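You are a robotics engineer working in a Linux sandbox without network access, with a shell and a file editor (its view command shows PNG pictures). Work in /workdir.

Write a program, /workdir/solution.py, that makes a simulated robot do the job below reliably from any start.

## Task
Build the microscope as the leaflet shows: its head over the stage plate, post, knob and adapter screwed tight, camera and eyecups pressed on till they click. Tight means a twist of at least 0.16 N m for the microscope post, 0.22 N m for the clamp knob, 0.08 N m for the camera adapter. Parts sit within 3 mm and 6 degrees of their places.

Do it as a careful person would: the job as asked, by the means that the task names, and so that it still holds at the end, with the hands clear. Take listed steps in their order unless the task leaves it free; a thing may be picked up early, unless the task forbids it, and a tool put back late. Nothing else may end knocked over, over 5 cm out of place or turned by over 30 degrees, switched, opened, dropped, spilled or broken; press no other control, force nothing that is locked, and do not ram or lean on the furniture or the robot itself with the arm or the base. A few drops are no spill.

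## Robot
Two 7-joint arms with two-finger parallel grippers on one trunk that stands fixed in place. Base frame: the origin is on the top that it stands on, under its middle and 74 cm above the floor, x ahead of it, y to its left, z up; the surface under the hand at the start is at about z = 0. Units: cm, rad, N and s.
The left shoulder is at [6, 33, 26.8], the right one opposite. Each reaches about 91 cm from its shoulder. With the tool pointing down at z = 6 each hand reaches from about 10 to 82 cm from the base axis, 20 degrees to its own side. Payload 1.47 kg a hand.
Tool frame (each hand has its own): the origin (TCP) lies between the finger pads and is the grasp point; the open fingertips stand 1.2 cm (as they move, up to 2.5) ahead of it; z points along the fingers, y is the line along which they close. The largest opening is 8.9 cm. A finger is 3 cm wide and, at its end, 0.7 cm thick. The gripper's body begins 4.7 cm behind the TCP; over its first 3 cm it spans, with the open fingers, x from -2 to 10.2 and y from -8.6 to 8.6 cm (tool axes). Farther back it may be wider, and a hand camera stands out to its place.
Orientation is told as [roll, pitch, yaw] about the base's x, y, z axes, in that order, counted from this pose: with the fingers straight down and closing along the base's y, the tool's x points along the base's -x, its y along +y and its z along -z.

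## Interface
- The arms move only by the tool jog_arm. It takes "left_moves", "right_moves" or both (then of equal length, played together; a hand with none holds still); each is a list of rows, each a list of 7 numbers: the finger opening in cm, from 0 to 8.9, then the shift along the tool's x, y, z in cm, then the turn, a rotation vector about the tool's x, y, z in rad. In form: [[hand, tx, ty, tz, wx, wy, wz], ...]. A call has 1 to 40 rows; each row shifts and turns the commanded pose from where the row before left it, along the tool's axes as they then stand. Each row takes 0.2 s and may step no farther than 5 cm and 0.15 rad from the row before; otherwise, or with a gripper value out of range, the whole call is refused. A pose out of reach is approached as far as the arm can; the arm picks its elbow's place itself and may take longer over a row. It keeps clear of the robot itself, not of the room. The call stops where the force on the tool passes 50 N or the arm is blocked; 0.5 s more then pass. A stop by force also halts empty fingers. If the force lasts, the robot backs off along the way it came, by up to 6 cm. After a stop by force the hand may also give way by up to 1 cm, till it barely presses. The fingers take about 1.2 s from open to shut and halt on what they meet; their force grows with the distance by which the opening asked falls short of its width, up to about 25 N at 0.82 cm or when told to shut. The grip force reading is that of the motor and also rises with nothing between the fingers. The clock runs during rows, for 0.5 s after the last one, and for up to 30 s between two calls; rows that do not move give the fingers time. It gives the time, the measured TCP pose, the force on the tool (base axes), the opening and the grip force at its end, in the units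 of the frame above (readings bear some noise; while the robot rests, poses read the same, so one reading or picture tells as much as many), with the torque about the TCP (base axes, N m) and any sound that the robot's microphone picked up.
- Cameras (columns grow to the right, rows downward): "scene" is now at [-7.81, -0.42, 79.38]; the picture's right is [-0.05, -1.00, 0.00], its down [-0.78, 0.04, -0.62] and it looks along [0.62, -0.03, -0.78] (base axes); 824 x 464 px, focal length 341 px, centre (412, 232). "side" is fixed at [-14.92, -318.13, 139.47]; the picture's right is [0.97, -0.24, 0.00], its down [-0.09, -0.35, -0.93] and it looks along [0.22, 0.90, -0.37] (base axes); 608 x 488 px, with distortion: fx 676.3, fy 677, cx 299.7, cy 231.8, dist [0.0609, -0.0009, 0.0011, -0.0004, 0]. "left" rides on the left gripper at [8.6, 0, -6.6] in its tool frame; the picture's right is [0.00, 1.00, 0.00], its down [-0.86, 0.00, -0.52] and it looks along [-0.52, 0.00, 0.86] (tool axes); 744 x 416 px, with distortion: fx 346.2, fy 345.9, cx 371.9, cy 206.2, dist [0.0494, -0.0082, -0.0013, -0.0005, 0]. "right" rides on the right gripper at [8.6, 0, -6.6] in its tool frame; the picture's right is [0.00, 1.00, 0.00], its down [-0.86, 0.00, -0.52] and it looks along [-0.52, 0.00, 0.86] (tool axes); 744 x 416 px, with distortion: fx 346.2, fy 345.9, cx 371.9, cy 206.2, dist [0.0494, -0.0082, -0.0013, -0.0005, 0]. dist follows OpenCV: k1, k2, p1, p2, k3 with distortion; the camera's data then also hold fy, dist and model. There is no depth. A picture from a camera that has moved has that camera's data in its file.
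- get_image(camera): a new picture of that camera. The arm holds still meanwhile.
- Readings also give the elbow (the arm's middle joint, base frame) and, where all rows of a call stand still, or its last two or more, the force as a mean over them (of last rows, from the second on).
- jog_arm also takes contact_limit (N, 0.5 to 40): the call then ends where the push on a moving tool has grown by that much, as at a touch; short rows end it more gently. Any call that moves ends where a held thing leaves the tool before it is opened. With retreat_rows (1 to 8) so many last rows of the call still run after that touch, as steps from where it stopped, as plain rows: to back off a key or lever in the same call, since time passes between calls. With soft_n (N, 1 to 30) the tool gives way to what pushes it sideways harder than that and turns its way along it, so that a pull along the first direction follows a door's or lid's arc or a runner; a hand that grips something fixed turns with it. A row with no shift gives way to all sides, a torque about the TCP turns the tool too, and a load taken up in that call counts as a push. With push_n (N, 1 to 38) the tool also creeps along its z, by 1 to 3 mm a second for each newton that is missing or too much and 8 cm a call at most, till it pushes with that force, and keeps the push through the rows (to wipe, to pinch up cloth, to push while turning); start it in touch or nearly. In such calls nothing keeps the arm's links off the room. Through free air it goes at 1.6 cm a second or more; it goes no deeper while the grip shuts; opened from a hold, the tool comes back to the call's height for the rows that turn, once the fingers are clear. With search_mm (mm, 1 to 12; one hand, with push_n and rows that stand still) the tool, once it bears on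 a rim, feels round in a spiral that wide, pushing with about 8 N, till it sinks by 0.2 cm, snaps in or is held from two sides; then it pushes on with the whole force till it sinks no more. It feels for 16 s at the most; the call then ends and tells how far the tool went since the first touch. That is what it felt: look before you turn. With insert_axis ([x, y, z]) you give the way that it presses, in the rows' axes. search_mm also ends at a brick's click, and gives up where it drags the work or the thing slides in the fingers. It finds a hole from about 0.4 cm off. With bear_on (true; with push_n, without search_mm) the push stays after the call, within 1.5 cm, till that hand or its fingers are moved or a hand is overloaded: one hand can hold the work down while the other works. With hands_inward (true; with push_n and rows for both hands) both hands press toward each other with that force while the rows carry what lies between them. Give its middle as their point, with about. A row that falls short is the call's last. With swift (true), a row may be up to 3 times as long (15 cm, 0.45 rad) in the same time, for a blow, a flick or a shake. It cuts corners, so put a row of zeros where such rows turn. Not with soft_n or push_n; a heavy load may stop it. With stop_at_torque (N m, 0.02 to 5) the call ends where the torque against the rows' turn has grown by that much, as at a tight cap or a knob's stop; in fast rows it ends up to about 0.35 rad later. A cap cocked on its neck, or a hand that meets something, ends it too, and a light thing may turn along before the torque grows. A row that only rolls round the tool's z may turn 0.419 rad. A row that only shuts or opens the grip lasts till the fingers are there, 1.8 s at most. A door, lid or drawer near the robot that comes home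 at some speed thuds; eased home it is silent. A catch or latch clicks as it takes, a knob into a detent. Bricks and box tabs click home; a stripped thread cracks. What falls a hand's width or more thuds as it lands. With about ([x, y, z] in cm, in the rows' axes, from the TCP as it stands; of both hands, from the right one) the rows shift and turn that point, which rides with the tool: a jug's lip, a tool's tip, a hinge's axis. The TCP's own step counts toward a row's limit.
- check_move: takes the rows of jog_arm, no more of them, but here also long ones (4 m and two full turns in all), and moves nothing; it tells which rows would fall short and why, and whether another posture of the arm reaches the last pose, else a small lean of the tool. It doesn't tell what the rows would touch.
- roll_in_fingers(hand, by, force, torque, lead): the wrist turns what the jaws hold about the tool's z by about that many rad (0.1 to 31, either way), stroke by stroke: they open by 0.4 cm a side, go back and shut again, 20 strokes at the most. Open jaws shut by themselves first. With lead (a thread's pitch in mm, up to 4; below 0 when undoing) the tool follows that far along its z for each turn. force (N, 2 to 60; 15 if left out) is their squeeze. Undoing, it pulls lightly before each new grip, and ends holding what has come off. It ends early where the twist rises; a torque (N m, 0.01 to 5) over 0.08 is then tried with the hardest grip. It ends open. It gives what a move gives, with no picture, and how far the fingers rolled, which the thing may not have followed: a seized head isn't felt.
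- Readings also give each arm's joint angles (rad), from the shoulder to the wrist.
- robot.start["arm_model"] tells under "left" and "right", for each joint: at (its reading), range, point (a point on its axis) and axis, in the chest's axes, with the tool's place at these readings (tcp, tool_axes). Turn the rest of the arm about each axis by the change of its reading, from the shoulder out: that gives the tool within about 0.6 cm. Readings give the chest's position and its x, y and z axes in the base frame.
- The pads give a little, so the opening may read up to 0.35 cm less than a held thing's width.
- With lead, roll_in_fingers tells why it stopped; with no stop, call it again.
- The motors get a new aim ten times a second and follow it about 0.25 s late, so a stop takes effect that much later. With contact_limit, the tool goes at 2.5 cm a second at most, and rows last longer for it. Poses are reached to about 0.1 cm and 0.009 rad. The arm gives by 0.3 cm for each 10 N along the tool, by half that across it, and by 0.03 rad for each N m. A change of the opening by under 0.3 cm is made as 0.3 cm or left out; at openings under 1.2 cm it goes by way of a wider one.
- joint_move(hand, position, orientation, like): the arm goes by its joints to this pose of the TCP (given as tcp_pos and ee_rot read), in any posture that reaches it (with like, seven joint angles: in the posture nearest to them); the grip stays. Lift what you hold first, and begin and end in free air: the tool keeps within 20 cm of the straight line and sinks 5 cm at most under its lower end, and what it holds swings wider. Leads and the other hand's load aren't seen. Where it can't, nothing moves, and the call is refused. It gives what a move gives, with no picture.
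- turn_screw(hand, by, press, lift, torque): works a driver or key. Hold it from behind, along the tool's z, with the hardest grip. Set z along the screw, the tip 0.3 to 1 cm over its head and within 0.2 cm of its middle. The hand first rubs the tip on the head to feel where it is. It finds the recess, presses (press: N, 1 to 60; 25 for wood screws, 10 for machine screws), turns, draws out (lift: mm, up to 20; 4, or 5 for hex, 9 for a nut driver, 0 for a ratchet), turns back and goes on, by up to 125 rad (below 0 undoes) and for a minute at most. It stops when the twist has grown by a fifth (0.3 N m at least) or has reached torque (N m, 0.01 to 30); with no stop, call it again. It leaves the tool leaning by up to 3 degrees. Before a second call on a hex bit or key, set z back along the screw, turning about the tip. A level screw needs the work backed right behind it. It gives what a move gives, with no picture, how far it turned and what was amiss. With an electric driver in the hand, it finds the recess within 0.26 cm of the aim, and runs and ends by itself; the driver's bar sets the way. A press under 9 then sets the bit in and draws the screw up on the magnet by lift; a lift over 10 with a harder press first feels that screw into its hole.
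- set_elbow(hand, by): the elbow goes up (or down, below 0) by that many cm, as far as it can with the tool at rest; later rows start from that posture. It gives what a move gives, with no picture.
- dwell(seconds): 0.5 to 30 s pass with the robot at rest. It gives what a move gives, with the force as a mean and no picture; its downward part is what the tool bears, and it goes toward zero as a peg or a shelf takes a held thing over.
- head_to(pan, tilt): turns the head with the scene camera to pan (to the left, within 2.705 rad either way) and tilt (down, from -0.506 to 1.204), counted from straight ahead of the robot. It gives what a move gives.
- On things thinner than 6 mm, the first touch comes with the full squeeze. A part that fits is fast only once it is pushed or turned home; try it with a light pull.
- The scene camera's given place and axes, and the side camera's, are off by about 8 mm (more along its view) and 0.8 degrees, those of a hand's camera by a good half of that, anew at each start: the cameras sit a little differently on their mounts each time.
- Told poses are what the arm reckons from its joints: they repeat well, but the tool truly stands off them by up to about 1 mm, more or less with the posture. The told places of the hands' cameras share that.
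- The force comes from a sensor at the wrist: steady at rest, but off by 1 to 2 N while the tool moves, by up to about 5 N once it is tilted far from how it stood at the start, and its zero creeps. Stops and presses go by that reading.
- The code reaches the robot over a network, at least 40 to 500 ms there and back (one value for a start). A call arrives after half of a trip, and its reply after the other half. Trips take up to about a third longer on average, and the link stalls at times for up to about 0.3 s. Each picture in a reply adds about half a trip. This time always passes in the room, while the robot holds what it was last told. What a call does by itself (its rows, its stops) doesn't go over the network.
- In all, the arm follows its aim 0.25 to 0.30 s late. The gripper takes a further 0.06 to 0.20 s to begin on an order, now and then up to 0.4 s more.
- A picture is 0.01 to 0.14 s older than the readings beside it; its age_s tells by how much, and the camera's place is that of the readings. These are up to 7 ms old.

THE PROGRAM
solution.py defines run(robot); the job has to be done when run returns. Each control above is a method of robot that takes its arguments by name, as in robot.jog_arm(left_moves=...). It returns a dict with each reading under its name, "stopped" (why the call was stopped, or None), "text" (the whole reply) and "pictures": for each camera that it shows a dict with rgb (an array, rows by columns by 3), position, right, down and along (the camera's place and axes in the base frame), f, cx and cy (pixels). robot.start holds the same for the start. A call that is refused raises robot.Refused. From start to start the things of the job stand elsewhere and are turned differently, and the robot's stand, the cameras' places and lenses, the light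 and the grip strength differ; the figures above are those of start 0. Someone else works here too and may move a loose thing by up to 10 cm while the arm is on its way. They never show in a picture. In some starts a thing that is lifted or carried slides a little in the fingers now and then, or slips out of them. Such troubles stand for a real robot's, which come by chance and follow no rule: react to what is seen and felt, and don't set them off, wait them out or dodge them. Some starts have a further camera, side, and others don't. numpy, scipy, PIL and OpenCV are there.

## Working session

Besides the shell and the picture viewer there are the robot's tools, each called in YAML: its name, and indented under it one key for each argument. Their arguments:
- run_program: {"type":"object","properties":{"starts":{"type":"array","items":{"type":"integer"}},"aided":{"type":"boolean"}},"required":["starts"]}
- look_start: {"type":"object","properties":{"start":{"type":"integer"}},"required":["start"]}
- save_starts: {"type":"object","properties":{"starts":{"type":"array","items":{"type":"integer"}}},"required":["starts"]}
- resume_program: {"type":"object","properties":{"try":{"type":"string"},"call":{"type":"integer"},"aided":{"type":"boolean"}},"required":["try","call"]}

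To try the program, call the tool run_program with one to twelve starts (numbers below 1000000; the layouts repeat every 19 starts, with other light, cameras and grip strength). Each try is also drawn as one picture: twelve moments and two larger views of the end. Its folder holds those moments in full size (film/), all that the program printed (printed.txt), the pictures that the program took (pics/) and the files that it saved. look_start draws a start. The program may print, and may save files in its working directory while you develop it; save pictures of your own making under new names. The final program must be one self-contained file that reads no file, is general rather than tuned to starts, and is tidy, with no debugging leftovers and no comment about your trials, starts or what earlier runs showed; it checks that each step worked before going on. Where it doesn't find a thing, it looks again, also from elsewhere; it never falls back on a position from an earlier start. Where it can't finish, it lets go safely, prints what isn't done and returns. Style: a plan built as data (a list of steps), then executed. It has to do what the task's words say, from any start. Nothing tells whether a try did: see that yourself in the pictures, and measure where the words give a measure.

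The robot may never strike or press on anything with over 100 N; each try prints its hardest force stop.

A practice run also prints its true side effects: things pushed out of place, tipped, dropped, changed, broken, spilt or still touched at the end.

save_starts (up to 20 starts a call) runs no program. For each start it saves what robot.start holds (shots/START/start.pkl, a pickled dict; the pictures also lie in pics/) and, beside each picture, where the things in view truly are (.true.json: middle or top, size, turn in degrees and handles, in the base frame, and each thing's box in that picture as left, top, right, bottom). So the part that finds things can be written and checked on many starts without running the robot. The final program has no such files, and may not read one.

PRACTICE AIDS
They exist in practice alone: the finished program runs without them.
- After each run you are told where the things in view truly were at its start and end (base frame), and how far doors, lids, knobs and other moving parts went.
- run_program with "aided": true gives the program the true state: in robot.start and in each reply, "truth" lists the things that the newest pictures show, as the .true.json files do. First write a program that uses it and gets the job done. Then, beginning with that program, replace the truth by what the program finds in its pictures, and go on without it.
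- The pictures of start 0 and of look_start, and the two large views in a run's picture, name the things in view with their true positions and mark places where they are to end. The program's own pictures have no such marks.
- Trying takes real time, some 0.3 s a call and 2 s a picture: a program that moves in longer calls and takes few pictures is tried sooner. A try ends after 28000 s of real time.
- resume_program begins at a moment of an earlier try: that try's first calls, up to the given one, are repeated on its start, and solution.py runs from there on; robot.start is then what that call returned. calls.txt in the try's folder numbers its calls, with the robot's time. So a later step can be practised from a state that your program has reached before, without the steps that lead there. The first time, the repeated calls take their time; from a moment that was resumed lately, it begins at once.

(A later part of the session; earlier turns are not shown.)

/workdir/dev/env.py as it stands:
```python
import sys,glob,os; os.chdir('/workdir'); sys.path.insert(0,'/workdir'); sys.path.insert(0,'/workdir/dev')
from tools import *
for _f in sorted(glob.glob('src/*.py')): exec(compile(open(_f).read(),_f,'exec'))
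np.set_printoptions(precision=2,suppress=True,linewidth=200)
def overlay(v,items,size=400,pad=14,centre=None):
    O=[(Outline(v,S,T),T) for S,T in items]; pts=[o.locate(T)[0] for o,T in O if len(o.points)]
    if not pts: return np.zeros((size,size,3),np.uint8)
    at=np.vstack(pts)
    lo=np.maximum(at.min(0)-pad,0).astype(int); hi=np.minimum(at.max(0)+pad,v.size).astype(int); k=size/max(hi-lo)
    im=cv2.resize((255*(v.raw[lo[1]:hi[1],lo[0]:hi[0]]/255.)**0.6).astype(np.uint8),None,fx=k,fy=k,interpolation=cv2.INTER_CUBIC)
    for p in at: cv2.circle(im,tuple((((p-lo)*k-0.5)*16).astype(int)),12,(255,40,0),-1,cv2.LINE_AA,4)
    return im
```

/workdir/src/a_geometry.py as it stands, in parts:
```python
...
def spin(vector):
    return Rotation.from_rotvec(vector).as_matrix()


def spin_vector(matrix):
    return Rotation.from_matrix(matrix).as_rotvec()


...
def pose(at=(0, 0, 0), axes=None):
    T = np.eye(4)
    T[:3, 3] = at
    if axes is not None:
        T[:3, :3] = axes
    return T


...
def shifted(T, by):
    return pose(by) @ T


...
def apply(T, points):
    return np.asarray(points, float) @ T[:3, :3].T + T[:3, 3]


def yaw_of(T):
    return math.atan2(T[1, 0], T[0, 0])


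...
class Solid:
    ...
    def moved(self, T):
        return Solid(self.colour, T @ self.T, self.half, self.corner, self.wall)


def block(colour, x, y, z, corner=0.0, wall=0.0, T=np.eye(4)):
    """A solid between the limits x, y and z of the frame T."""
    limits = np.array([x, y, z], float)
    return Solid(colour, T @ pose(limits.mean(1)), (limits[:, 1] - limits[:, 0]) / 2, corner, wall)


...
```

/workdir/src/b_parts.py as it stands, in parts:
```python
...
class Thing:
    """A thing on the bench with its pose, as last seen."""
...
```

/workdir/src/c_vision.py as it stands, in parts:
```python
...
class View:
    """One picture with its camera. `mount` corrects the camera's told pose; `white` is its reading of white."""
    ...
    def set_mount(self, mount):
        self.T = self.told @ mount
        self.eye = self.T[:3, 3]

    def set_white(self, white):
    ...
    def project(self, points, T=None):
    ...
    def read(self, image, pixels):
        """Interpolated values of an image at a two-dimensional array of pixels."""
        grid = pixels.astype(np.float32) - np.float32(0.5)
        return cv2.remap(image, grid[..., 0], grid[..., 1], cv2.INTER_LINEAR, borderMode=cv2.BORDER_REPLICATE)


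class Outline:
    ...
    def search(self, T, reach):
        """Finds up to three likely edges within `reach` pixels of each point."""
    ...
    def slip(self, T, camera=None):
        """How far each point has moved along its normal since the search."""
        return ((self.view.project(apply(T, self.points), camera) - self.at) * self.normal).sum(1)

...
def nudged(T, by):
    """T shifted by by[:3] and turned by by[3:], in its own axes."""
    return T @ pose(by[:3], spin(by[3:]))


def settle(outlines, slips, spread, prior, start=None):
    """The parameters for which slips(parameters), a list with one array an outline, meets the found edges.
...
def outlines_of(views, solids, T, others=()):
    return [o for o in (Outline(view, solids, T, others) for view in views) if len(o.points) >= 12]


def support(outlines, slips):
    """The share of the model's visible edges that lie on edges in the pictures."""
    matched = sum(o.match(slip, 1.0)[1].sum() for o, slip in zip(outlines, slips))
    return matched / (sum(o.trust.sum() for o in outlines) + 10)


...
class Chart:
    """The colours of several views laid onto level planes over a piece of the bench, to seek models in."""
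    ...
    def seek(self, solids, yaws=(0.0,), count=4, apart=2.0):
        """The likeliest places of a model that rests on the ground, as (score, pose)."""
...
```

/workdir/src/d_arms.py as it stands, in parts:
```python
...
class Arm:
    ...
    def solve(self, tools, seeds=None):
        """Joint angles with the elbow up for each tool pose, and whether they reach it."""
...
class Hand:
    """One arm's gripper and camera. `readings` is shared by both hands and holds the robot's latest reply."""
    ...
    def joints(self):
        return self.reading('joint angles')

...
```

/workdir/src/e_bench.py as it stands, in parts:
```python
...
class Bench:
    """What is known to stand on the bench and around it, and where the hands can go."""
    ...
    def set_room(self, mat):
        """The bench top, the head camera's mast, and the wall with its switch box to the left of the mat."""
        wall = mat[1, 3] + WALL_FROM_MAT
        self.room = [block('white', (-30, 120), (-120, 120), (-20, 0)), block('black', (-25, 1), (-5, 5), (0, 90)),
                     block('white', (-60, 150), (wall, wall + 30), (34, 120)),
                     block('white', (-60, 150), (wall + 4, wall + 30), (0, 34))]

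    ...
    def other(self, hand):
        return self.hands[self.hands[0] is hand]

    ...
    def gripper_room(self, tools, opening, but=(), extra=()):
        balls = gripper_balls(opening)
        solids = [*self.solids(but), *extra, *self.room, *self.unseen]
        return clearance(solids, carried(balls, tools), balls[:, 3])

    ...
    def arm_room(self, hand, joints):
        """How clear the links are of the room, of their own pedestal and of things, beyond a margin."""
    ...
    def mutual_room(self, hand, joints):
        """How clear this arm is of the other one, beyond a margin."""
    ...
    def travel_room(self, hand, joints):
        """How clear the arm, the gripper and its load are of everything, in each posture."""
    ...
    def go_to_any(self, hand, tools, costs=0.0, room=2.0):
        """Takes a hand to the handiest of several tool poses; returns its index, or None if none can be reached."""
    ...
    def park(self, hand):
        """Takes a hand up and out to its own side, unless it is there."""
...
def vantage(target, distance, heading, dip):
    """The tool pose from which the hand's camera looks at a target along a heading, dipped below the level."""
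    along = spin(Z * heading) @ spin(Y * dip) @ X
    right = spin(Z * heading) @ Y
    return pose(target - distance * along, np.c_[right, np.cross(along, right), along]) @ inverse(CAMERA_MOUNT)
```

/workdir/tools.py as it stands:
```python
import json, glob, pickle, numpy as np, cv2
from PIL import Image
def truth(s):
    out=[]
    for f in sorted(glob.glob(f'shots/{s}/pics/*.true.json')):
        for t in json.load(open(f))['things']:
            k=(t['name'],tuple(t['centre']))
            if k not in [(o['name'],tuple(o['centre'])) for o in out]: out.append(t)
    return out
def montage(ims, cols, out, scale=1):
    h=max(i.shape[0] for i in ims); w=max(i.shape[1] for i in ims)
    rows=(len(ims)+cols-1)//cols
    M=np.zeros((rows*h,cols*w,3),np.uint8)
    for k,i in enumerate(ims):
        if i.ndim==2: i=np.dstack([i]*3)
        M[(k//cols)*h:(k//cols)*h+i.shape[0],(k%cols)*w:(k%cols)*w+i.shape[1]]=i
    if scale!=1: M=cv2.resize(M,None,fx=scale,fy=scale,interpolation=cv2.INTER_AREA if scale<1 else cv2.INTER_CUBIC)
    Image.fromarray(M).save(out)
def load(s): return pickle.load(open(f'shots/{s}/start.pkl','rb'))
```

View /workdir/start0/pics/000_scene.png

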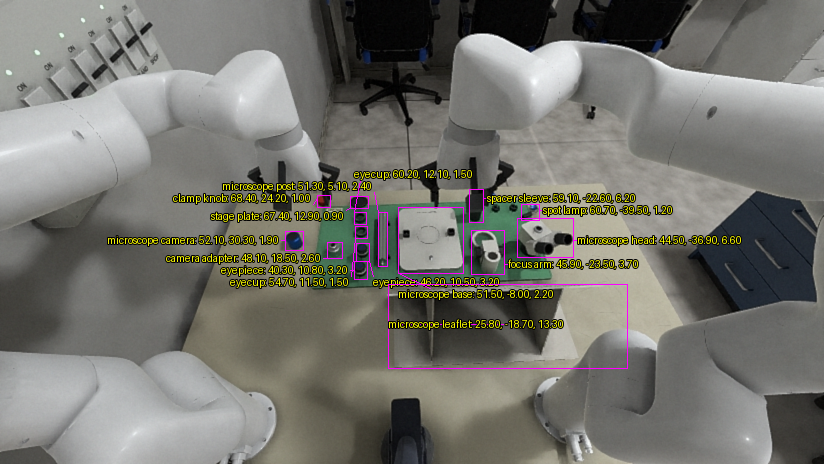

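```bash
cd /workdir && ls start0/pics pics shots/0 shots/0/pics runs/004_start0 | head -80; cat shots/0/pics/000_scene.true.json | python3 -c "
import json,sys
d=json.load(sys.stdin)
print(d.keys())
for t in d['things']: print(t)
"; cat solution.py | head -120
```

```text
pics:
m1.png
m2.png
m3.png

runs/004_start0:
calls.txt
film
film.png
log.pkl
pics
printed.txt
solution.py

shots/0:
pics
start.pkl

shots/0/pics:
000_left.json
000_left.png
000_left.true.json
000_right.json
000_right.png
000_right.true.json
000_scene.json
000_scene.png
000_scene.true.json
000_side.json
000_side.png
000_side.true.json

start0/pics:
000_left.json
000_left.png
000_right.json
000_right.png
000_scene.json
000_scene.png
000_side.json
000_side.png
dict_keys(['time_s', 'things'])
{'name': 'stage plate', 'centre': [67.4, 12.9, 0.9], 'size': [5.8, 5.8, 0.8], 'yaw': -157.0, 'tilt': 10, 'foot_top_z': [-0.2, 1.9], 'box': [350, 196, 368, 208]}
{'name': 'spot lamp', 'centre': [68.2, -27.0, 0.9], 'size': [3.8, 1.8, 7.6], 'yaw': -13.0, 'tilt': 90, 'foot_top_z': [-0.3, 2.0]}
{'name': 'spot lamp', 'centre': [60.7, -39.5, 1.2], 'size': [3.8, 1.8, 7.6], 'yaw': 28.0, 'tilt': 97, 'foot_top_z': [-0.1, 2.6], 'box': [521, 204, 539, 220]}
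{'name': 'spacer sleeve', 'centre': [59.1, -22.6, 6.2], 'size': [3.4, 3.2, 11.0], 'yaw': -30.0, 'tilt': 0, 'foot_top_z': [0.7, 11.7], 'box': [469, 189, 483, 222]}
{'name': 'focus arm', 'centre': [45.9, -23.5, 3.7], 'size': [7.4, 13.6, 6.0], 'yaw': 90.0, 'tilt': 0, 'foot_top_z': [0.7, 6.7], 'box': [471, 230, 504, 274]}
{'name': 'microscope head', 'centre': [44.5, -36.9, 6.6], 'size': [9.6, 11.2, 11.8], 'yaw': -65.0, 'tilt': 0, 'foot_top_z': [0.7, 12.5], 'box': [517, 218, 573, 257]}
{'name': 'eyepiece', 'centre': [40.3, 10.8, 3.2], 'size': [3.1, 3.1, 5.0], 'yaw': -22.0, 'tilt': 0, 'foot_top_z': [0.7, 5.7], 'box': [354, 261, 367, 279]}
{'name': 'eyepiece', 'centre': [46.2, 10.5, 3.2], 'size': [3.1, 3.1, 5.0], 'yaw': 128.0, 'tilt': 0, 'foot_top_z': [0.7, 5.7], 'box': [356, 243, 369, 261]}
{'name': 'microscope post', 'centre': [51.3, 5.1, 2.4], 'size': [2.5, 2.5, 18.1], 'yaw': 90.0, 'tilt': 90, 'foot_top_z': [1.0, 3.9], 'box': [378, 212, 387, 266]}
{'name': 'clamp knob', 'centre': [68.4, 24.2, 1.0], 'size': [3.6, 3.6, 1.9], 'yaw': 25.0, 'tilt': 0, 'foot_top_z': [0.0, 1.9], 'box': [317, 195, 330, 207]}
{'name': 'eyecup', 'centre': [54.7, 11.5, 1.5], 'size': [3.5, 3.3, 1.5], 'yaw': 90.0, 'tilt': 0, 'foot_top_z': [0.7, 2.2], 'box': [355, 226, 367, 238]}
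{'name': 'eyecup', 'centre': [60.2, 12.1, 1.5], 'size': [3.5, 3.3, 1.5], 'yaw': 13.0, 'tilt': 0, 'foot_top_z': [0.7, 2.2], 'box': [354, 212, 366, 224]}
{'name': 'camera adapter', 'centre': [48.1, 18.5, 2.6], 'size': [3.4, 3.4, 3.8], 'yaw': -3.0, 'tilt': 0, 'foot_top_z': [0.7, 4.5], 'box': [327, 242, 342, 258]}
{'name': 'microscope camera', 'centre': [52.1, 30.3, 1.9], 'size': [4.0, 4.0, 3.8], 'yaw': 86.0, 'tilt': 0, 'foot_top_z': [0.0, 3.8], 'box': [285, 231, 303, 250]}
{'name': 'microscope leaflet', 'centre': [25.8, -18.7, 13.3], 'size': [42.0, 19.3, 26.5], 'yaw': 90.0, 'tilt': 0, 'foot_top_z': [0.0, 26.5], 'box': [388, 284, 627, 368]}
{'name': 'microscope base', 'centre': [51.5, -8.0, 2.2], 'size': [17.0, 22.0, 3.0], 'yaw': 90.0, 'tilt': 0, 'foot_top_z': [0.7, 3.7], 'box': [398, 207, 463, 273]}
import numpy as np, cv2, math, json, pickle
from scipy.spatial.transform import Rotation as Rot
R0=np.diag([-1.,1.,-1.])
def rpy(r,p,y): return Rot.from_euler('xyz',[r,p,y]).as_matrix()@R0
def rv(v): return Rot.from_rotvec(v).as_matrix()
class Bot:
    def __init__(s,robot):
        s.r=robot; s.last=robot.start; s.grip={h:min(8.9,robot.start[h+'_grip_width']) for h in('left','right')}
    def pos(s,h): return np.array(s.last[h+'_tcp_pos'],float)
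    def rot(s,h): return rpy(*s.last[h+'_ee_rot'])
    def rows(s,h,way,grip=None,step=4.5,turn=0.14):
        p,R=s.pos(h),s.rot(h); g=s.grip[h] if grip is None else grip; out=[]
        for q,Q in way:
            q=np.array(q,float); Q=R if Q is None else Q
            w=Rot.from_matrix(R.T@Q).as_rotvec()
            n=max(1,int(math.ceil(max(np.linalg.norm(q-p)/step,np.linalg.norm(w)/turn))))
            d=(q-p)/n
            for i in range(n):
                out.append([g,*map(float,R.T@d),*map(float,w/n)]); R=R@rv(w/n)
            p=q
        return out
    def jog(s,h,rows,**k):
        for i in range(0,len(rows),40):
            s.last=s.r.jog_arm(**{h+'_moves':rows[i:i+40]},**k)
            s.grip[h]=rows[i:i+40][-1][0]
            if s.last['stopped']: print('STOP',s.last['stopped']); break
        return s.last
    def go(s,h,*way,grip=None,step=4.5,turn=0.14,**k):
        s.jog(h,s.rows(h,way,grip,step,turn),**k)
        q,Q=way[-1]
        print(h,'t',s.last['t'],'at',s.pos(h),s.last[h+'_ee_rot'],'err',np.round(s.pos(h)-q,2),'F',s.last[h+'_wrist_force'],'w',s.last[h+'_grip_width'],'q',s.last[h+'_joint angles'],'pics',list(s.last.get('pictures',{})))
        return s.last
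    def pic(s,c):
        return s.r.get_image(camera=c)
def skew(v):
    K=np.zeros(v.shape[:-1]+(3,3)); K[...,0,1]=-v[...,2];K[...,0,2]=v[...,1];K[...,1,0]=v[...,2];K[...,1,2]=-v[...,0];K[...,2,0]=-v[...,1];K[...,2,1]=v[...,0]; return K
class Arm:
    def __init__(s,start,h):
        m=start['arm_model'][h]; C=np.array(start['chest axes']).T; c=np.array(start['chest position'])
        s.at=np.array(m['at']); s.lim=np.array(m['range']); s.P=np.array(m['point'])@C.T+c
        s.A=np.array(m['axis'])@C.T; s.A/=np.linalg.norm(s.A,axis=1)[:,None]
        s.tcp=C@m['tcp']+c; s.R=C@np.array(m['tool_axes']).T; s.K=skew(s.A); s.side=1 if h=='left' else -1
    def frames(s,q):
        d=np.atleast_2d(q)-s.at; n=len(d); R=np.tile(np.eye(3),(n,1,1)); t=np.zeros((n,3)); Rs=[];ts=[]
        for i in range(7):
            Ri=np.eye(3)+np.sin(d[:,i])[:,None,None]*s.K[i]+(1-np.cos(d[:,i]))[:,None,None]*(s.K[i]@s.K[i])
            t=t+np.einsum('nij,nj->ni',R,s.P[i]-Ri@s.P[i]); R=R@Ri; Rs.append(R); ts.append(t)
        return np.stack(Rs,1),np.stack(ts,1)
    def fk(s,q):
        R,t=s.frames(q); return R[:,6]@s.tcp+t[:,6],R[:,6]@s.R
    def ik(s,p,Rg,q0,it=60):
        q=np.array(np.atleast_2d(q0),float)
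        for k in range(it):
            R,t=s.frames(q); tp=R[:,6]@s.tcp+t[:,6]; TR=R[:,6]@s.R
            A=np.einsum('nkij,kj->nki',R,s.A); P=np.einsum('nkij,kj->nki',R,s.P)+t
            J=np.concatenate([np.cross(A,tp[:,None]-P)/20,A],2).transpose(0,2,1)
            e=np.concatenate([(p-tp)/20,Rot.from_matrix(Rg@TR.transpose(0,2,1)).as_rotvec()],1)
            J[:,:,2]=0
            dq=np.einsum('nji,nj->ni',J,np.linalg.solve(J@J.transpose(0,2,1)+1e-3*np.eye(6),e[...,None])[...,0])
            dq*=np.minimum(1,0.4/np.maximum(1e-9,np.abs(dq).max(1)))[:,None]
            q=np.clip(q+dq,s.lim[:,0]+.05,s.lim[:,1]-.05)
        return q,np.linalg.norm(e,axis=1)
def to_rpy(R): return [float(a) for a in Rot.from_matrix(R@R0).as_euler('xyz')]
CAM=np.array([8.6,0,-6.6]); AL=np.array([-0.5176,0,0.8556])
def view(target,dist,yaw,down):
    R=rv([0,0,yaw])@rv([0,down-(np.pi/2-0.544),0])@R0
    return np.array(target)-R@AL*dist-R@CAM,R
def jmove(b,arms,h,p,R,q3=0.):
    a=arms[h]; seeds=[[0.4,0.2,q3,1.6,0,1.3,z] for z in(-2,0,2)]
    q,e=a.ik(np.array(p,float),R,seeds); i=np.argmin(e+0.0001*np.abs(q[:,6]))
    if e[i]>0.01: print('no ik',p); return False
    t=b.last['t']
    try: b.last=b.r.joint_move(hand=h,position=[float(x) for x in p],orientation=to_rpy(R),like=[float(x) for x in q[i]])
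    except b.r.Refused as ex: print('refused',p,ex); return False
    print(h,'dt %.1f'%(b.last['t']-t),'err',np.round(b.pos(h)-p,2),'dq',np.round(np.array(b.last[h+'_joint angles'])-q[i],2),'fkerr',np.round(a.fk(b.last[h+'_joint angles'])[0][0]-b.pos(h),2),b.last['stopped'])
    return True
def run(robot):
    b=Bot(robot); arms={h:Arm(robot.start,h) for h in('left','right')}; log=[]
    def shot(c,tag):
        r=b.pic(c); log.append(dict(tag=tag,cam=c,pic=r['pictures'][c],state={k:v for k,v in b.last.items() if k not in('pictures','text','truth','arm_model')}))
    pi=np.pi
    jmove(b,arms,'left',[30,55,36],rpy(0,0,pi/2)); print(b.last['text'][-600:])
    h='right'
    jmove(b,arms,h,[50,-18,36],rpy(0,0,-pi/2))
    for tag,t,d,y,dn in [('base',[52,-8,2],26,-pi/2,1.5),('base',[52,-8,2],26,-pi,1.2),('base',[52,-8,2],28,-pi/4,1.1),('base',[52,-8,2],26,-1.45*pi,1.0),
        ('base',[54,-8,2],20,-pi/2,0.8),('arm',[45,-23,4],22,-pi/2,0.7),('arm',[45,-23,4],22,-pi,1.0),
        ('head',[44.5,-37,7],24,-pi/2,0.9),('head',[44.5,-37,7],24,-pi,0.8),('head',[44.5,-37,7],24,-1.35*pi,0.5),('head',[44.5,-37,7],24,-1.5*pi,0.6),('head',[44.5,-37,7],24,-1.5*pi,1.3),('head',[44.5,-37,7],24,0.4,0.9),
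        ('lamp',[61,-39,1],16,-1.5*pi,1.3),('lamp',[61,-39,1],16,-pi,1.1),('lamp',[61,-39,1],16,0,1.1),('lamp',[68,-28,1],16,0.3,1.1)]:
        p,R=view(t,d,y,dn)
        if jmove(b,arms,h,[p[0],p[1],28],R):
            b.jog(h,b.rows(h,[(p,R)])); shot(h,tag); b.jog(h,b.rows(h,[([p[0],p[1],28],R)]))
    jmove(b,arms,h,[35,-50,36],rpy(0,0,-pi/2))
    h='left'
    for tag,t,d,y,dn in [('base',[52,-8,2],26,pi/2,1.5),('base',[52,-8,2],26,pi,1.2),('base',[52,-8,2],28,pi/4,1.1),('base',[52,-8,2],26,1.45*pi,1.0),
        ('eye',[43,10.6,3],16,pi,0.8),('eye',[43,10.6,3],16,1.5*pi,0.6),('eye',[43,10.6,3],16,pi/2,1.2),('cup',[57,12,2],16,1.5*pi,0.7),('cup',[57,12,2],16,0,1.2),
        ('adapter',[48,18.5,3],15,1.5*pi,0.6),('adapter',[48,18.5,3],15,pi,1.2),('adapter',[48,18.5,3],15,pi/2,0.8),
        ('camera',[52,30,2],15,pi/2,0.6),('camera',[52,30,2],15,pi,1.2),('camera',[52,30,2],15,0,0.9),('knob',[68,24,1],15,0,0.7),('knob',[68,24,1],15,pi/2,1.2),('plate',[67,13,1],17,0,0.8),('plate',[67,13,1],17,1.6*pi,0.8)]:
        p,R=view(t,d,y,dn)
        if jmove(b,arms,h,[p[0],p[1],28],R):
            b.jog(h,b.rows(h,[(p,R)])); shot(h,tag); b.jog(h,b.rows(h,[([p[0],p[1],28],R)]))
    # the right gripper seen by the left camera
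    jmove(b,arms,'right',[50,-10,22],rpy(0,0,-pi/2))
    jmove(b,arms,'left',*view([50,-10,28],30,1.5*pi,0.2))
    for g in (8.9,6,4,2.5,1,0):
        b.jog('right',[[g,0,0,0,0,0,0]]); shot('left','grip'); shot('right','own')
    b.jog('right',[[8.9,0,0,0,0,0,0]])
    jmove(b,arms,'right',[50,-10,22],rpy(0,0,-pi)); shot('left','grip')
    b.jog('right',[[2,0,0,0,0,0,0]]); shot('left','grip')
    jmove(b,arms,'left',*view([35,-20,40],60,1.4*pi,0.0)); shot('left','armview'); shot('scene','armview'); shot('side','armview')
    pickle.dump(log,open('log.pkl','wb'))
```

```bash
cd /workdir && ls runs/00*/pics | head -150 | tr '\n' ' '; cat > dev/v1.py <<'E'
from env import *
log=pickle.load(open('runs/004_start0/log.pkl','rb'))
montage([log[i]['pic']['rgb'] for i in (0,1,5,8,13,20)],2,'pics/m1.png')
E
python3 dev/v1.py
```

```text
runs/002_start0/pics: 000_left.json 000_left.png 000_right.json 000_right.png 000_scene.json 000_scene.png 000_side.json 000_side.png 003_right.json 003_right.png 005_right.json 005_right.png 007_right.json 007_right.png 009_right.json 009_right.png 012_right.json 012_right.png 014_right.json 014_right.png 016_right.json 016_right.png 019_right.json 019_right.png  runs/003_start0/pics: 000_left.json 000_left.png 000_right.json 000_right.png 000_scene.json 000_scene.png 000_side.json 000_side.png 004_right.json 004_right.png 006_right.json 006_right.png 008_right.json 008_right.png 011_right.json 011_right.png 013_right.json 013_right.png 015_right.json 015_right.png 019_right.json 019_right.png 021_right.json 021_right.png 025_right.json 025_right.png 027_right.json 027_right.png 030_right.json 030_right.png 032_right.json 032_right.png 034_right.json 034_right.png 036_right.json 036_right.png 039_right.json 039_right.png 042_right.json 042_right.png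 045_right.json 045_right.png 047_right.json 047_right.png 049_right.json 049_right.png 052_right.json 052_right.png 054_right.json 054_right.png 057_right.json 057_right.png 059_right.json 059_right.png  runs/004_start0/pics: 000_left.json 000_left.png 000_right.json 000_right.png 000_scene.json 000_scene.png 000_side.json 000_side.png 006_right.json 006_right.png 011_right.json 011_right.png 016_right.json 016_right.png 021_right.json 021_right.png 026_right.json 026_right.png 031_right.json 031_right.png 036_right.json 036_right.png 041_right.json 041_right.png 046_right.json 046_right.png 050_right.json 050_right.png 055_right.json 055_right.png 060_right.json 060_right.png 065_right.json 065_right.png 070_right.json 070_right.png 075_right.json 075_right.png 080_right.json 080_right.png 086_left.json 086_left.png 091_left.json 091_left.png 096_left.json 096_left.png 101_left.json 101_left.png 106_left.json 106_left.png 110_left.json 110_left.png 115_left.json 115_left.png 120_left.json 120_left.png 125_left.json 125_left.png 130_left.json 130_left.png 134_left.json 134_left.png 139_left.json 139_left.png 144_left.json 144_left.png 148_left.json 
```

View /workdir/pics/m1.png

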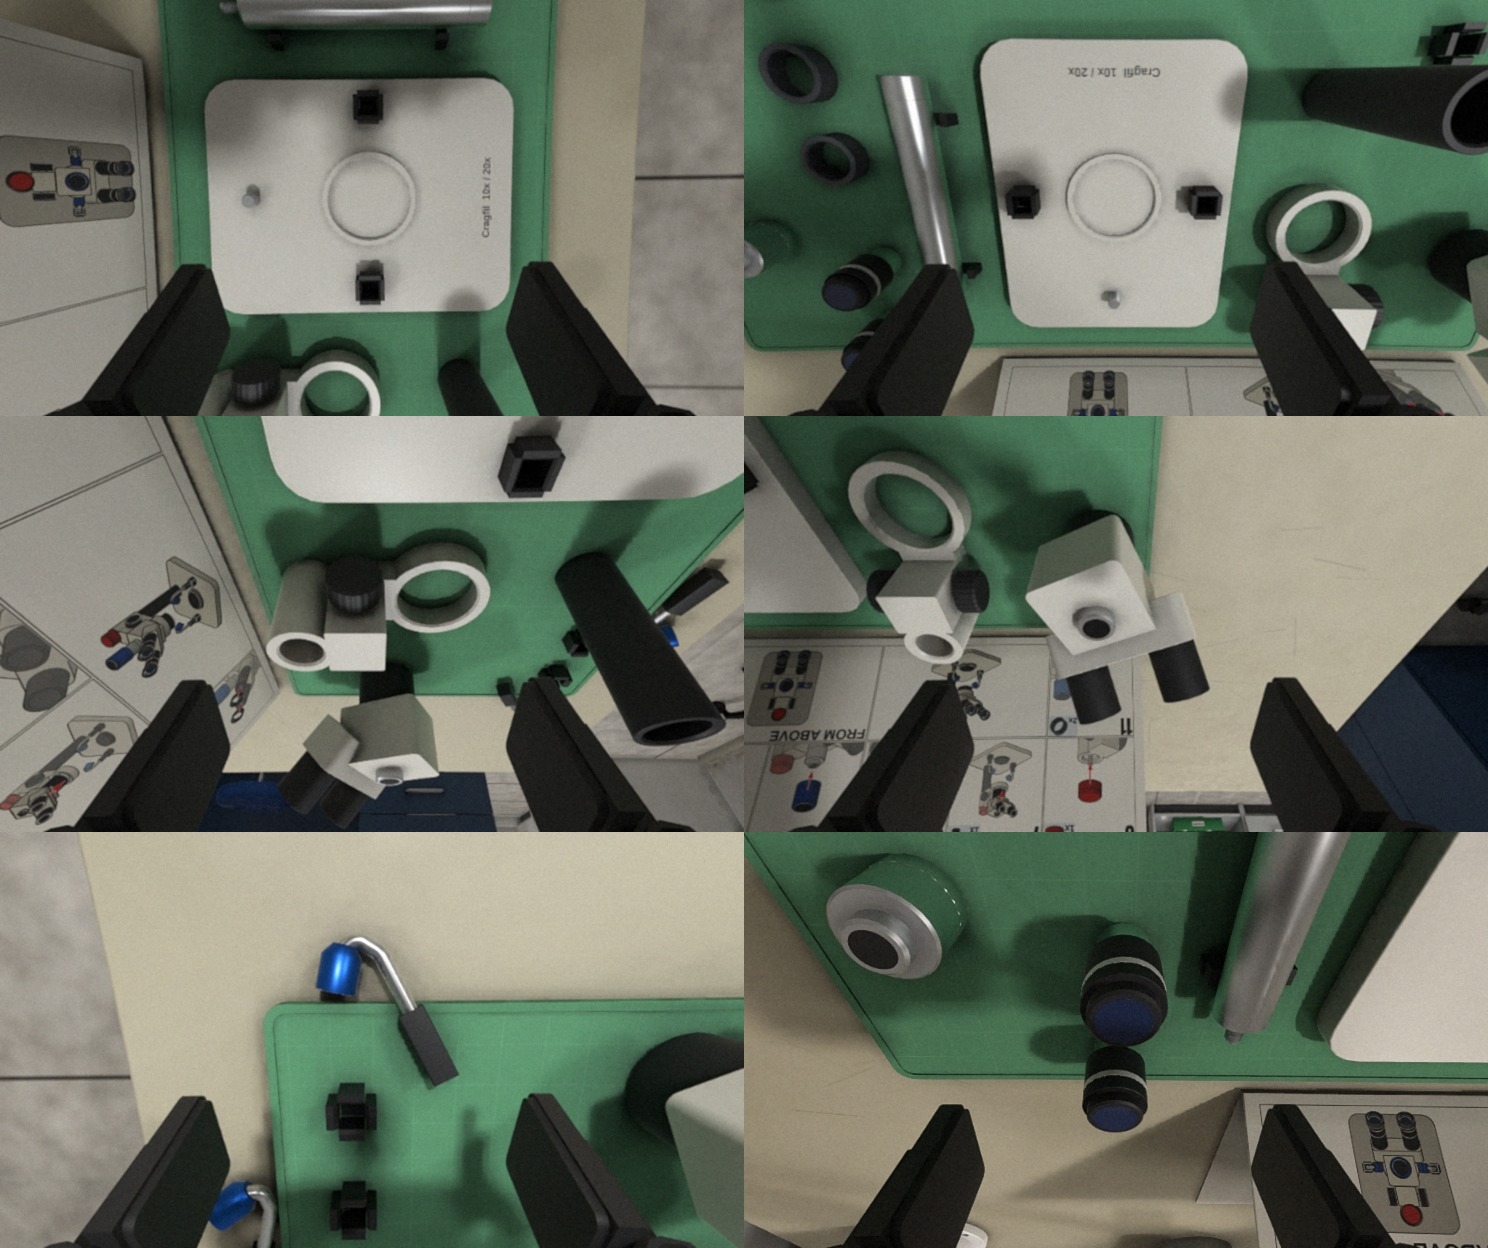

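```bash
cd /workdir && cat > dev/v1.py <<'E'
from env import *
montage([load(s)['pictures']['scene']['rgb'][130:420,170:700] for s in range(1,19)],4,'pics/m1.png',0.8)
E
python3 dev/v1.py; python3 - <<'E'
import sys; sys.path.insert(0,'/workdir')
from tools import *
for s in range(19):
    st=load(s); print(s,st['left_tcp_pos'],st['right_tcp_pos'],st['chest position'],list(st['pictures']), [ (t['centre'][:2],t['yaw']) for t in truth(s) if 'leaflet' in t['name'] or 'base' in t['name']])
E
```

```text
0 [41.97, 19.44, 28.87] [37.25, -12.08, 32.17] [-0.01, -0.01, 26.81] ['scene', 'right', 'left', 'side'] [([25.8, -18.7], 90.0), ([51.5, -8.0], 90.0)]
1 [39.77, 47.2, 35.46] [50.82, 1.01, 28.91] [0.01, -0.0, 26.79] ['scene', 'right', 'left', 'side'] [([51.5, 12.0], 90.0)]
2 [45.8, 45.07, 31.78] [51.03, -3.24, 25.0] [-0.01, -0.01, 26.8] ['scene', 'right', 'left', 'side'] [([51.5, 2.0], 90.0)]
3 [34.24, 31.13, 34.12] [39.0, -3.28, 33.39] [0.01, 0.02, 26.79] ['scene', 'right', 'left', 'side'] [([21.1, -6.8], 88.0), ([51.5, 2.0], 90.0)]
4 [39.12, 24.74, 32.57] [37.87, -9.98, 31.59] [-0.02, 0.0, 26.8] ['scene', 'right', 'left', 'side'] [([20.7, 3.4], 82.0), ([51.5, 2.0], 90.0)]
5 [34.69, 18.19, 33.14] [37.55, -57.6, 31.18] [-0.0, 0.0, 26.8] ['scene', 'right', 'left', 'side'] [([23.2, 0.3], 89.0), ([51.5, -8.0], 90.0)]
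6 [32.95, 32.55, 35.68] [49.89, -1.57, 30.61] [-0.0, -0.0, 26.8] ['scene', 'right', 'left', 'side'] [([51.5, 2.0], 90.0)]
7 [40.8, 34.43, 26.66] [38.57, -6.82, 29.26] [0.01, 0.01, 26.79] ['scene', 'right', 'left', 'side'] [([21.0, -2.6], 93.0), ([51.5, 2.0], 90.0)]
8 [36.24, 14.98, 34.57] [36.84, -13.34, 33.64] [0.0, -0.0, 26.8] ['scene', 'right', 'left', 'side'] [([21.3, -6.0], 93.0), ([51.5, -8.0], 90.0)]
9 [37.44, 27.21, 31.85] [38.9, -5.19, 31.9] [0.02, -0.0, 26.82] ['scene', 'right', 'left', 'side'] [([19.6, -5.6], 89.0), ([46.5, 2.0], 90.0)]
10 [43.96, 30.58, 25.35] [45.5, -8.55, 24.96] [0.01, 0.0, 26.78] ['scene', 'right', 'left', 'side'] [([51.5, 2.0], 90.0)]
11 [40.09, 36.43, 33.11] [38.78, -6.09, 27.52] [-0.01, -0.01, 26.8] ['scene', 'right', 'left', 'side'] [([19.9, -3.5], 79.0), ([51.5, 2.0], 90.0)]
12 [50.71, 37.89, 28.08] [38.66, -6.7, 29.42] [0.01, 0.0, 26.79] ['scene', 'right', 'left', 'side'] [([20.1, -0.4], 80.0), ([51.5, -3.0], 90.0)]
13 [38.78, 25.2, 32.75] [38.14, -8.89, 35.39] [-0.01, 0.0, 26.8] ['scene', 'right', 'left', 'side'] [([22.0, -1.2], 92.0), ([51.5, -8.0], 90.0)]
14 [34.34, 31.0, 35.6] [39.03, -2.94, 29.79] [0.01, -0.0, 26.8] ['scene', 'right', 'left', 'side'] [([20.3, 2.7], 79.0), ([51.5, 2.0], 90.0)]
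15 [34.6, 30.71, 35.61] [46.19, -2.76, 31.34] [-0.02, 0.02, 26.78] ['scene', 'right', 'left', 'side'] [([46.5, 2.0], 90.0)]
16 [40.76, 38.1, 25.61] [46.28, 0.33, 31.03] [-0.0, 0.0, 26.81] ['scene', 'right', 'left', 'side'] [([51.5, 2.0], 90.0)]
17 [35.22, 17.2, 35.36] [44.39, -13.16, 26.85] [-0.0, -0.01, 26.81] ['scene', 'right', 'left', 'side'] [([51.5, -8.0], 90.0)]
18 [38.36, 25.91, 32.44] [38.17, -8.74, 34.47] [-0.01, -0.01, 26.79] ['scene', 'right', 'left', 'side'] [([22.7, -13.1], 91.0), ([51.5, -8.0], 90.0)]
```

View /workdir/pics/m1.png

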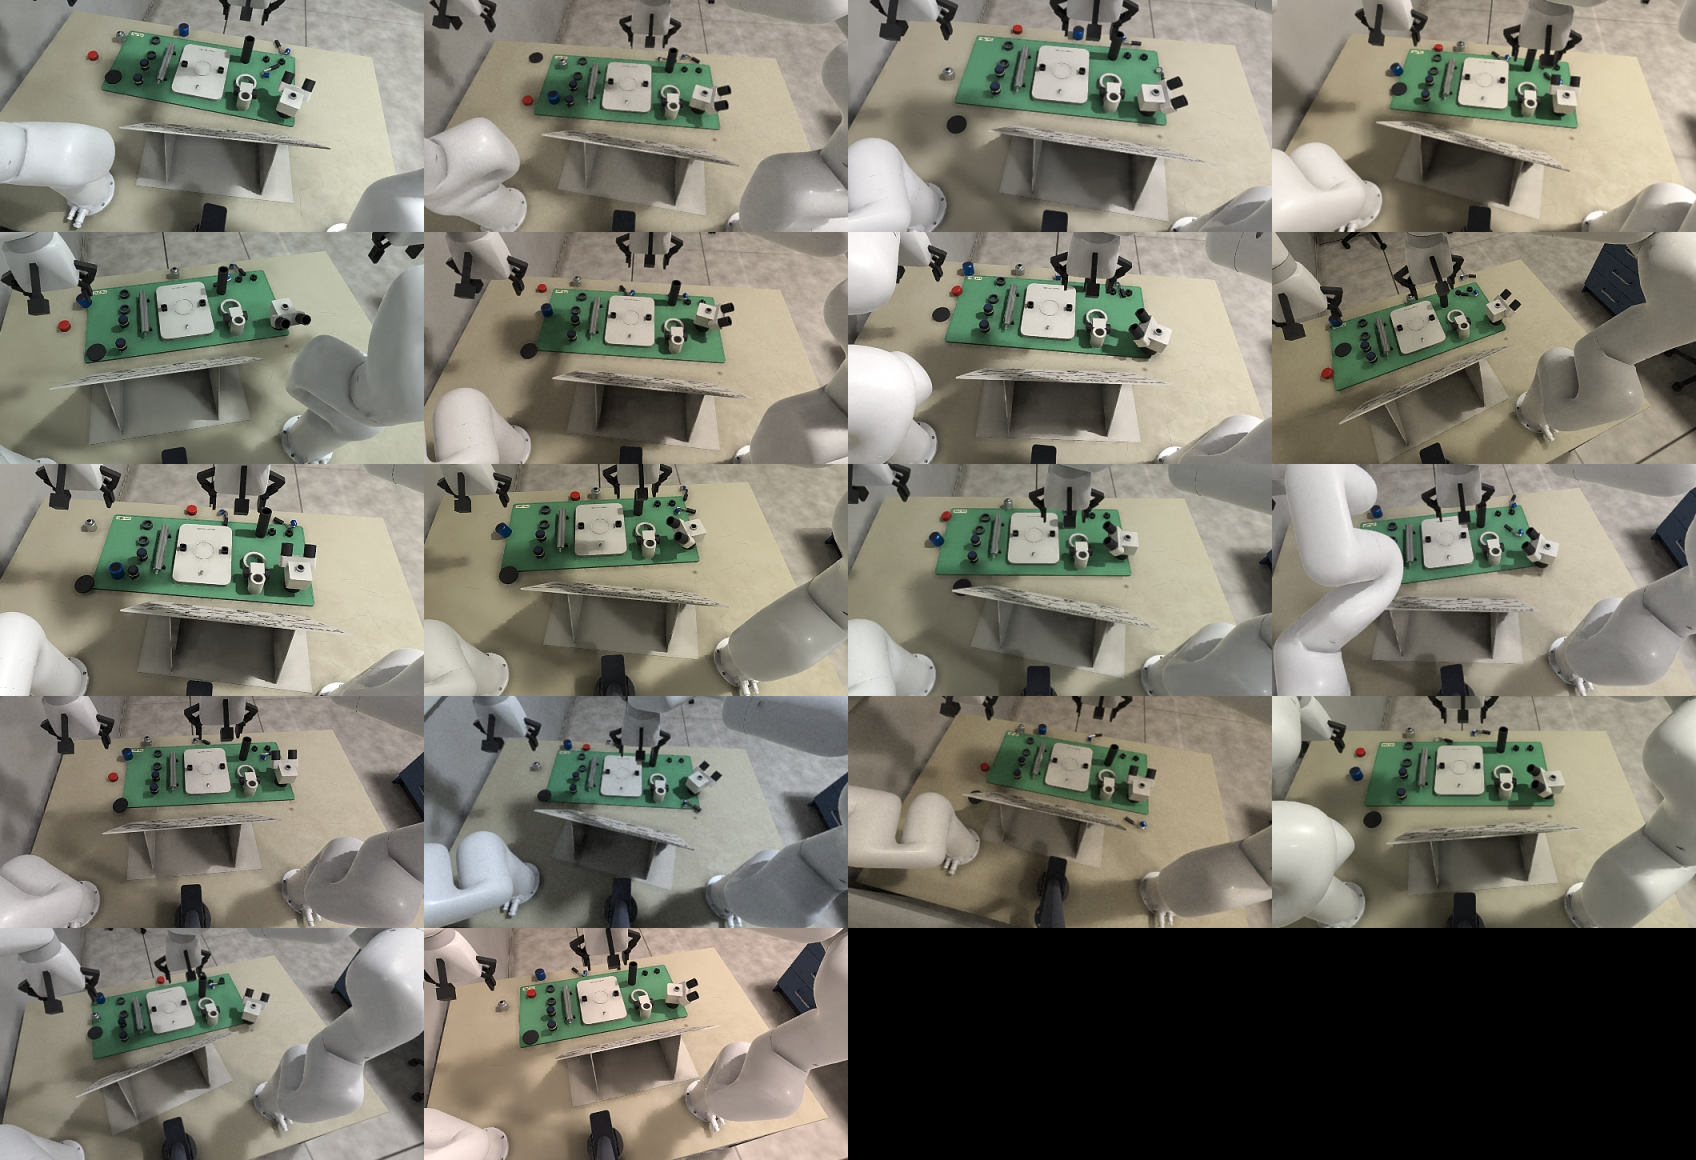

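```bash
cd /workdir && df -h . | tail -1 && du -sh runs/* && head -8 runs/004_start0/calls.txt | cut -c1-200 && cat > src/f_survey.py <<'E'

# ---------------------------------------------------------------- finding things


def white_of(view):
    """A view's reading of white, from its brightest grey pixels."""
    rgb = view.raw.reshape(-1, 3).astype(float)
    light = rgb.mean(1)
    tint = np.ptp(rgb, axis=1) / (light + 1)
    bright = (light > np.percentile(light, 85)) & (light < 250)
    return np.median(rgb[bright & (tint <= np.percentile(tint[bright], 60))], 0)


def seek_base(views, low, high, cell):
    """The rough pose of the white base on its green mat, with a score."""
    pattern = [block('green', (-14, 14), (-16, 16), (0, MAT_TOP)), *(s.moved(pose(Z * MAT_TOP)) for s in MODELS['base'])]
    score, T = Chart(views, low, high, cell).seek(pattern, np.arange(-0.3, 0.31, 0.05), 1)[0]
    return score, shifted(T, Z * MAT_TOP)


def calibrate(hand, views, base):
    """Finds how the hand's camera really sits, and the base's pose, from views of the base."""
    patch = np.array([[(x, y, BASE_TOP) for x in np.linspace(-9, 9, 12)] for y in np.linspace(-4.5, 4.5, 8)])
    readings = [view.read(view.raw, view.project(apply(base, patch))).reshape(-1, 3) for view in views]
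    hand.white = np.percentile(np.vstack(readings), 70, axis=0)
    for view in views:
        view.set_white(hand.white)
    base = seek_base(views, base[:2, 3] - 20, base[:2, 3] + 20, 0.3)[1]
    prior = np.array([0.4, 0.4, 0.4, 0.01, 0.01, 0.01, 1, 1, 0.05, 1e-3, 1e-3, 0.03])
    values, strength = np.zeros(12), 0.0
    for reach in (14, 9, 5, 3, 2):
        outlines = outlines_of(views, MODELS['base'], nudged(base, values[6:]))
        for outline in outlines:
            outline.search(nudged(base, values[6:]), reach)

        def slips(trial):
            return [o.slip(nudged(base, trial[6:]), nudged(o.view.told, trial[:6])) for o in outlines]

        values, _ = settle(outlines, slips, max(0.7, reach / 2), prior / 2, values)
        strength = support(outlines, slips(values))
        hand.mount = nudged(np.eye(4), values[:6])
        for view in views:
            view.set_mount(hand.mount)
    return nudged(base, values[6:]), strength
E
cat > dev/rec.py <<'E'

import pickle as _pickle, time as _time, traceback as _tb
class Recorder:
    """dev only: logs every call for offline replay"""
    def __init__(s, robot):
        s._r=robot; s.start=robot.start; s.Refused=robot.Refused; s.log=[('start',{},s._strip(robot.start))]
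    def _strip(s,rep):
        rep=dict(rep)
        if rep.get('pictures'): rep['pictures']={c:{k:v for k,v in p.items() if k!='rgb'} for c,p in rep['pictures'].items()}
        return rep
    def __getattr__(s,name):
        f=getattr(s._r,name)
        def call(**k):
            try: rep=f(**k)
            except s._r.Refused as e:
                s.log.append((name,k,str(e))); raise
            s.log.append((name,k,s._strip(rep))); return rep
        return call
_run=run
def run(robot):
    r=Recorder(robot)
    try: _run(r)
    except Exception: _tb.print_exc()
    finally:
        _pickle.dump(r.log,open('log.pkl','wb')); print('calls',len(r.log),'cpu %.0f'%_time.process_time())
E
cat > build.py <<'E'
import sys,glob
s=''.join(open(f).read()+('\n' if i else '') for i,f in enumerate([]))
parts=[open(f).read().strip('\n') for f in sorted(glob.glob('/workdir/src/*.py'))]
for a in sys.argv[1:]: parts.append(open('/workdir/dev/'+a+'.py').read().strip('\n'))
open('/workdir/solution.py','w').write('\n\n\n'.join(parts)+'\n')
compile(open('/workdir/solution.py').read(),'solution.py','exec')
E
cat > dev/main_survey.py <<'E'
def run(robot):
    readings=dict(robot.start)
    hands=[Hand(robot,s,readings) for s in ('left','right')]
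    bench=Bench(hands)
    v=View(robot.start['pictures']['scene']); v.set_white(white_of(v))
    score,base=seek_base([v],(25,-45),(80,45),0.5)
    base=pose(base[:3,3]); mat=shifted(base,-Z*MAT_TOP)
    bench.set_room(mat); bench.things=[Thing('mat',mat),Thing('base',base)]
    bench.unseen=[block('white',(-27,24),(-42,48),(0,13),T=mat)]+[s.moved(shifted(mat,(-25,y-mat[1,3],0))) for y in (-21,21) for s in MODELS['leaflet']]
    def look(hand,target,dist,heading,dip):
        opts=[(h,d) for h in (0,.3,-.3,.6,-.6) for d in (0,-.1,-.2)]
        i=bench.go_to_any(hand,[vantage(apply(mat,target),dist,heading+h,dip+d) for h,d in opts],np.array([6*abs(h)+10*abs(d) for h,d in opts]))
        if i is None: print('no view',hand.side,target,heading); return None
        if i: print(hand.side,target,heading,opts[i])
        return hand.look()
    for hand in sorted(hands,key=lambda h:abs(h.T[1,3]-mat[1,3])):
        bench.park(bench.other(hand))
        o=hand.outward
        views=[look(hand,(0,0,2),28,h,1.3) for h in (-o*PI/2,PI,o*PI/2)]
        b,st=calibrate(hand,[v for v in views if v],base)
        print(hand.side,np.round(b[:3,3],2),round(yaw_of(b),4),round(st,2),np.round(hand.mount[:3,3],2),np.round(np.degrees(spin_vector(hand.mount[:3,:3])),2),hand.white,readings['t'])
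        look(hand,(0,o*24,0),38,o*PI/2,1.3)
        look(hand,(-12,o*22,0),36,PI,1.2)
        look(hand,(0,o*22,0),38,-o*PI/2,1.3)
        look(hand,(10,o*20,0),34,0,1.15)
    print('t',readings['t'])
E
python3 build.py main_survey rec
```

```text
/dev/vda        252G  1.6G   80G   2% /
9.4M	runs/002_start0
17M	runs/003_start0
75M	runs/004_start0
1 1.9 s joint_move
2 4.1 s joint_move
3 5.5 s joint_move
4 6.8 s jog_arm
5 6.9 s get_image
6 8.3 s jog_arm
7 11.5 s joint_move
8 12.8 s jog_arm
```

run_program:
  starts: [0]

```text
start 0: the program ran to its end; ended at 0 s after 0 calls; force stops 0; side effects: none; picture: runs/005_start0/film.png
truly, at the start (base frame, cm): stage plate middle [67.4, 12.9, 0.9], turned -157.0 degrees; spot lamp middle [68.2, -27.0, 0.9], turned -13.0 degrees; spot lamp middle [60.7, -39.5, 1.2], turned 28.0 degrees; spacer sleeve middle [59.1, -22.6, 6.2], turned -30.0 degrees; focus arm middle [45.9, -23.5, 3.7], turned 90.0 degrees; microscope head middle [44.5, -36.9, 6.6], turned -65.0 degrees; eyepiece middle [40.3, 10.8, 3.2], turned -22.0 degrees; eyepiece middle [46.2, 10.5, 3.2], turned 128.0 degrees; microscope post middle [51.3, 5.1, 2.4], turned 90.0 degrees; clamp knob middle [68.4, 24.2, 1.0], turned 25.0 degrees; eyecup middle [54.7, 11.5, 1.5], turned 90.0 degrees; eyecup middle [60.2, 12.1, 1.5], turned 13.0 degrees; camera adapter middle [48.1, 18.5, 2.6], turned -3.0 degrees; microscope camera middle [52.1, 30.3, 1.9], turned 86.0 degrees; microscope leaflet middle [25.8, -18.7, 13.3], turned 90.0 degrees; microscope base middle [51.5, -8.0, 2.2], turned 90.0 degrees
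truly, at the end (base frame, cm): stage plate middle [67.4, 12.9, 0.9], turned -157.0 degrees; spot lamp middle [68.2, -27.0, 0.9], turned -13.0 degrees; spot lamp middle [60.7, -39.5, 1.2], turned 28.0 degrees; spacer sleeve middle [59.1, -22.6, 6.2], turned -30.0 degrees; focus arm middle [45.9, -23.5, 3.7], turned 90.0 degrees; microscope head middle [44.5, -36.9, 6.6], turned -65.0 degrees; eyepiece middle [40.3, 10.8, 3.2], turned -22.0 degrees; eyepiece middle [46.2, 10.5, 3.2], turned 128.0 degrees; microscope post middle [51.3, 5.1, 2.4], turned 90.0 degrees; clamp knob middle [68.4, 24.2, 1.0], turned 25.0 degrees; eyecup middle [54.7, 11.5, 1.5], turned 90.0 degrees; eyecup middle [60.2, 12.1, 1.5], turned 13.0 degrees; camera adapter middle [48.1, 18.5, 2.6], turned -3.0 degrees; microscope camera middle [52.1, 30.3, 1.9], turned 86.0 degrees; microscope leaflet middle [25.8, -18.7, 13.3], turned 90.0 degrees; microscope base middle [51.5, -8.0, 2.2], turned 90.0 degrees
Traceback (most recent call last):
  File "solution.py", line 1026, in run
    try: _run(r)
         ~~~~^^^
  File "solution.py", line 994, in run
    bench.park(bench.other(hand))
    ~~~~~~~~~~^^^^^^^^^^^^^^^^^^^
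  File "solution.py", line 923, in park
    raise Trouble(f'the {hand.side} hand finds no way aside')
<run_path>.Trouble: the left hand finds no way aside
calls 1 cpu 1
```

```bash
cd /workdir && cat > dev/t2.py <<'E'
from env import *
class R: 
    class Refused(Exception): pass
r=R(); r.start=load(0); readings=dict(r.start)
hands=[Hand(r,s,readings) for s in ('left','right')]; bench=Bench(hands)
base=pose((51.5,-8,0.7)); mat=shifted(base,-Z*MAT_TOP)
bench.set_room(mat); bench.things=[Thing('mat',mat),Thing('base',base)]
bench.unseen=[block('white',(-27,24),(-42,48),(0,13),T=mat)]+[s.moved(shifted(mat,(-25,y-mat[1,3],0))) for y in (-21,21) for s in MODELS['leaflet']]
h=hands[0]
print(h.arm.tools(h.joints),h.T)
print(h.arm.points,h.arm.axes,h.arm.limits)
tools=np.array([pose((36,29,40), spin(Z * yaw) @ TOOL_DOWN) for yaw in np.arange(8) * PI / 4])
print(bench.gripper_room(tools,8.9))
q,ok=h.arm.solve(tools); print(q,ok); print(bench.arm_room(h,q),bench.mutual_room(h,q))
print(bench.travel_room(h,h.joints[None]))
E
python3 dev/t2.py
```

```text
[[[-1.   -0.    0.   41.98]
  [-0.    1.   -0.   19.49]
  [-0.   -0.   -1.   28.86]
  [ 0.    0.    0.    1.  ]]] [[-1.    0.    0.   41.97]
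 [ 0.    1.    0.   19.44]
 [ 0.    0.   -1.   28.87]
 [ 0.    0.    0.    1.  ]]
[[ 6.   32.99 26.81]
 [ 6.   32.99 26.81]
 [-1.46 38.93 54.52]
 [ 3.16 37.05 56.16]
 [35.09 22.7  53.55]
 [35.09 22.7  53.55]
 [41.97 19.45 43.85]] [[ 0.    0.   -1.  ]
 [ 0.62  0.78  0.  ]
 [ 0.25 -0.2  -0.95]
 [ 0.4   0.91 -0.09]
 [-0.86  0.41  0.29]
 [ 0.43  0.9   0.  ]
 [-0.    0.    1.  ]] [[-3.05  3.05]
 [-2.02  2.06]
 [-3.05  3.05]
 [-0.05  3.16]
 [-3.05  3.05]
 [-1.66  3.11]
 [-3.05  3.05]]
[4. 4. 4. 4. 4. 4. 4. 4.]
[[ 0.13 -0.55  0.    2.05  0.    1.64 -3.01]
 [ 0.13 -0.55  0.    2.05  0.    1.64 -2.22]
 [ 0.13 -0.55  0.    2.05  0.    1.64 -1.44]
 [ 0.13 -0.55  0.    2.05  0.    1.64 -0.65]
 [ 0.13 -0.55  0.    2.05  0.    1.64  0.13]
 [ 0.13 -0.55  0.    2.05  0.    1.64  0.92]
 [ 0.13 -0.55  0.    2.05  0.    1.64  1.7 ]
 [ 0.13 -0.55  0.    2.05  0.    1.64  2.49]] [False  True  True  True  True  True  True  True]
[-0.88 -0.88 -0.88 -0.88 -0.88 -0.88 -0.88 -0.88] [20.15 22.92 19.43 22.34 20.15 22.96 24.22 23.51]
[-2.03]
```

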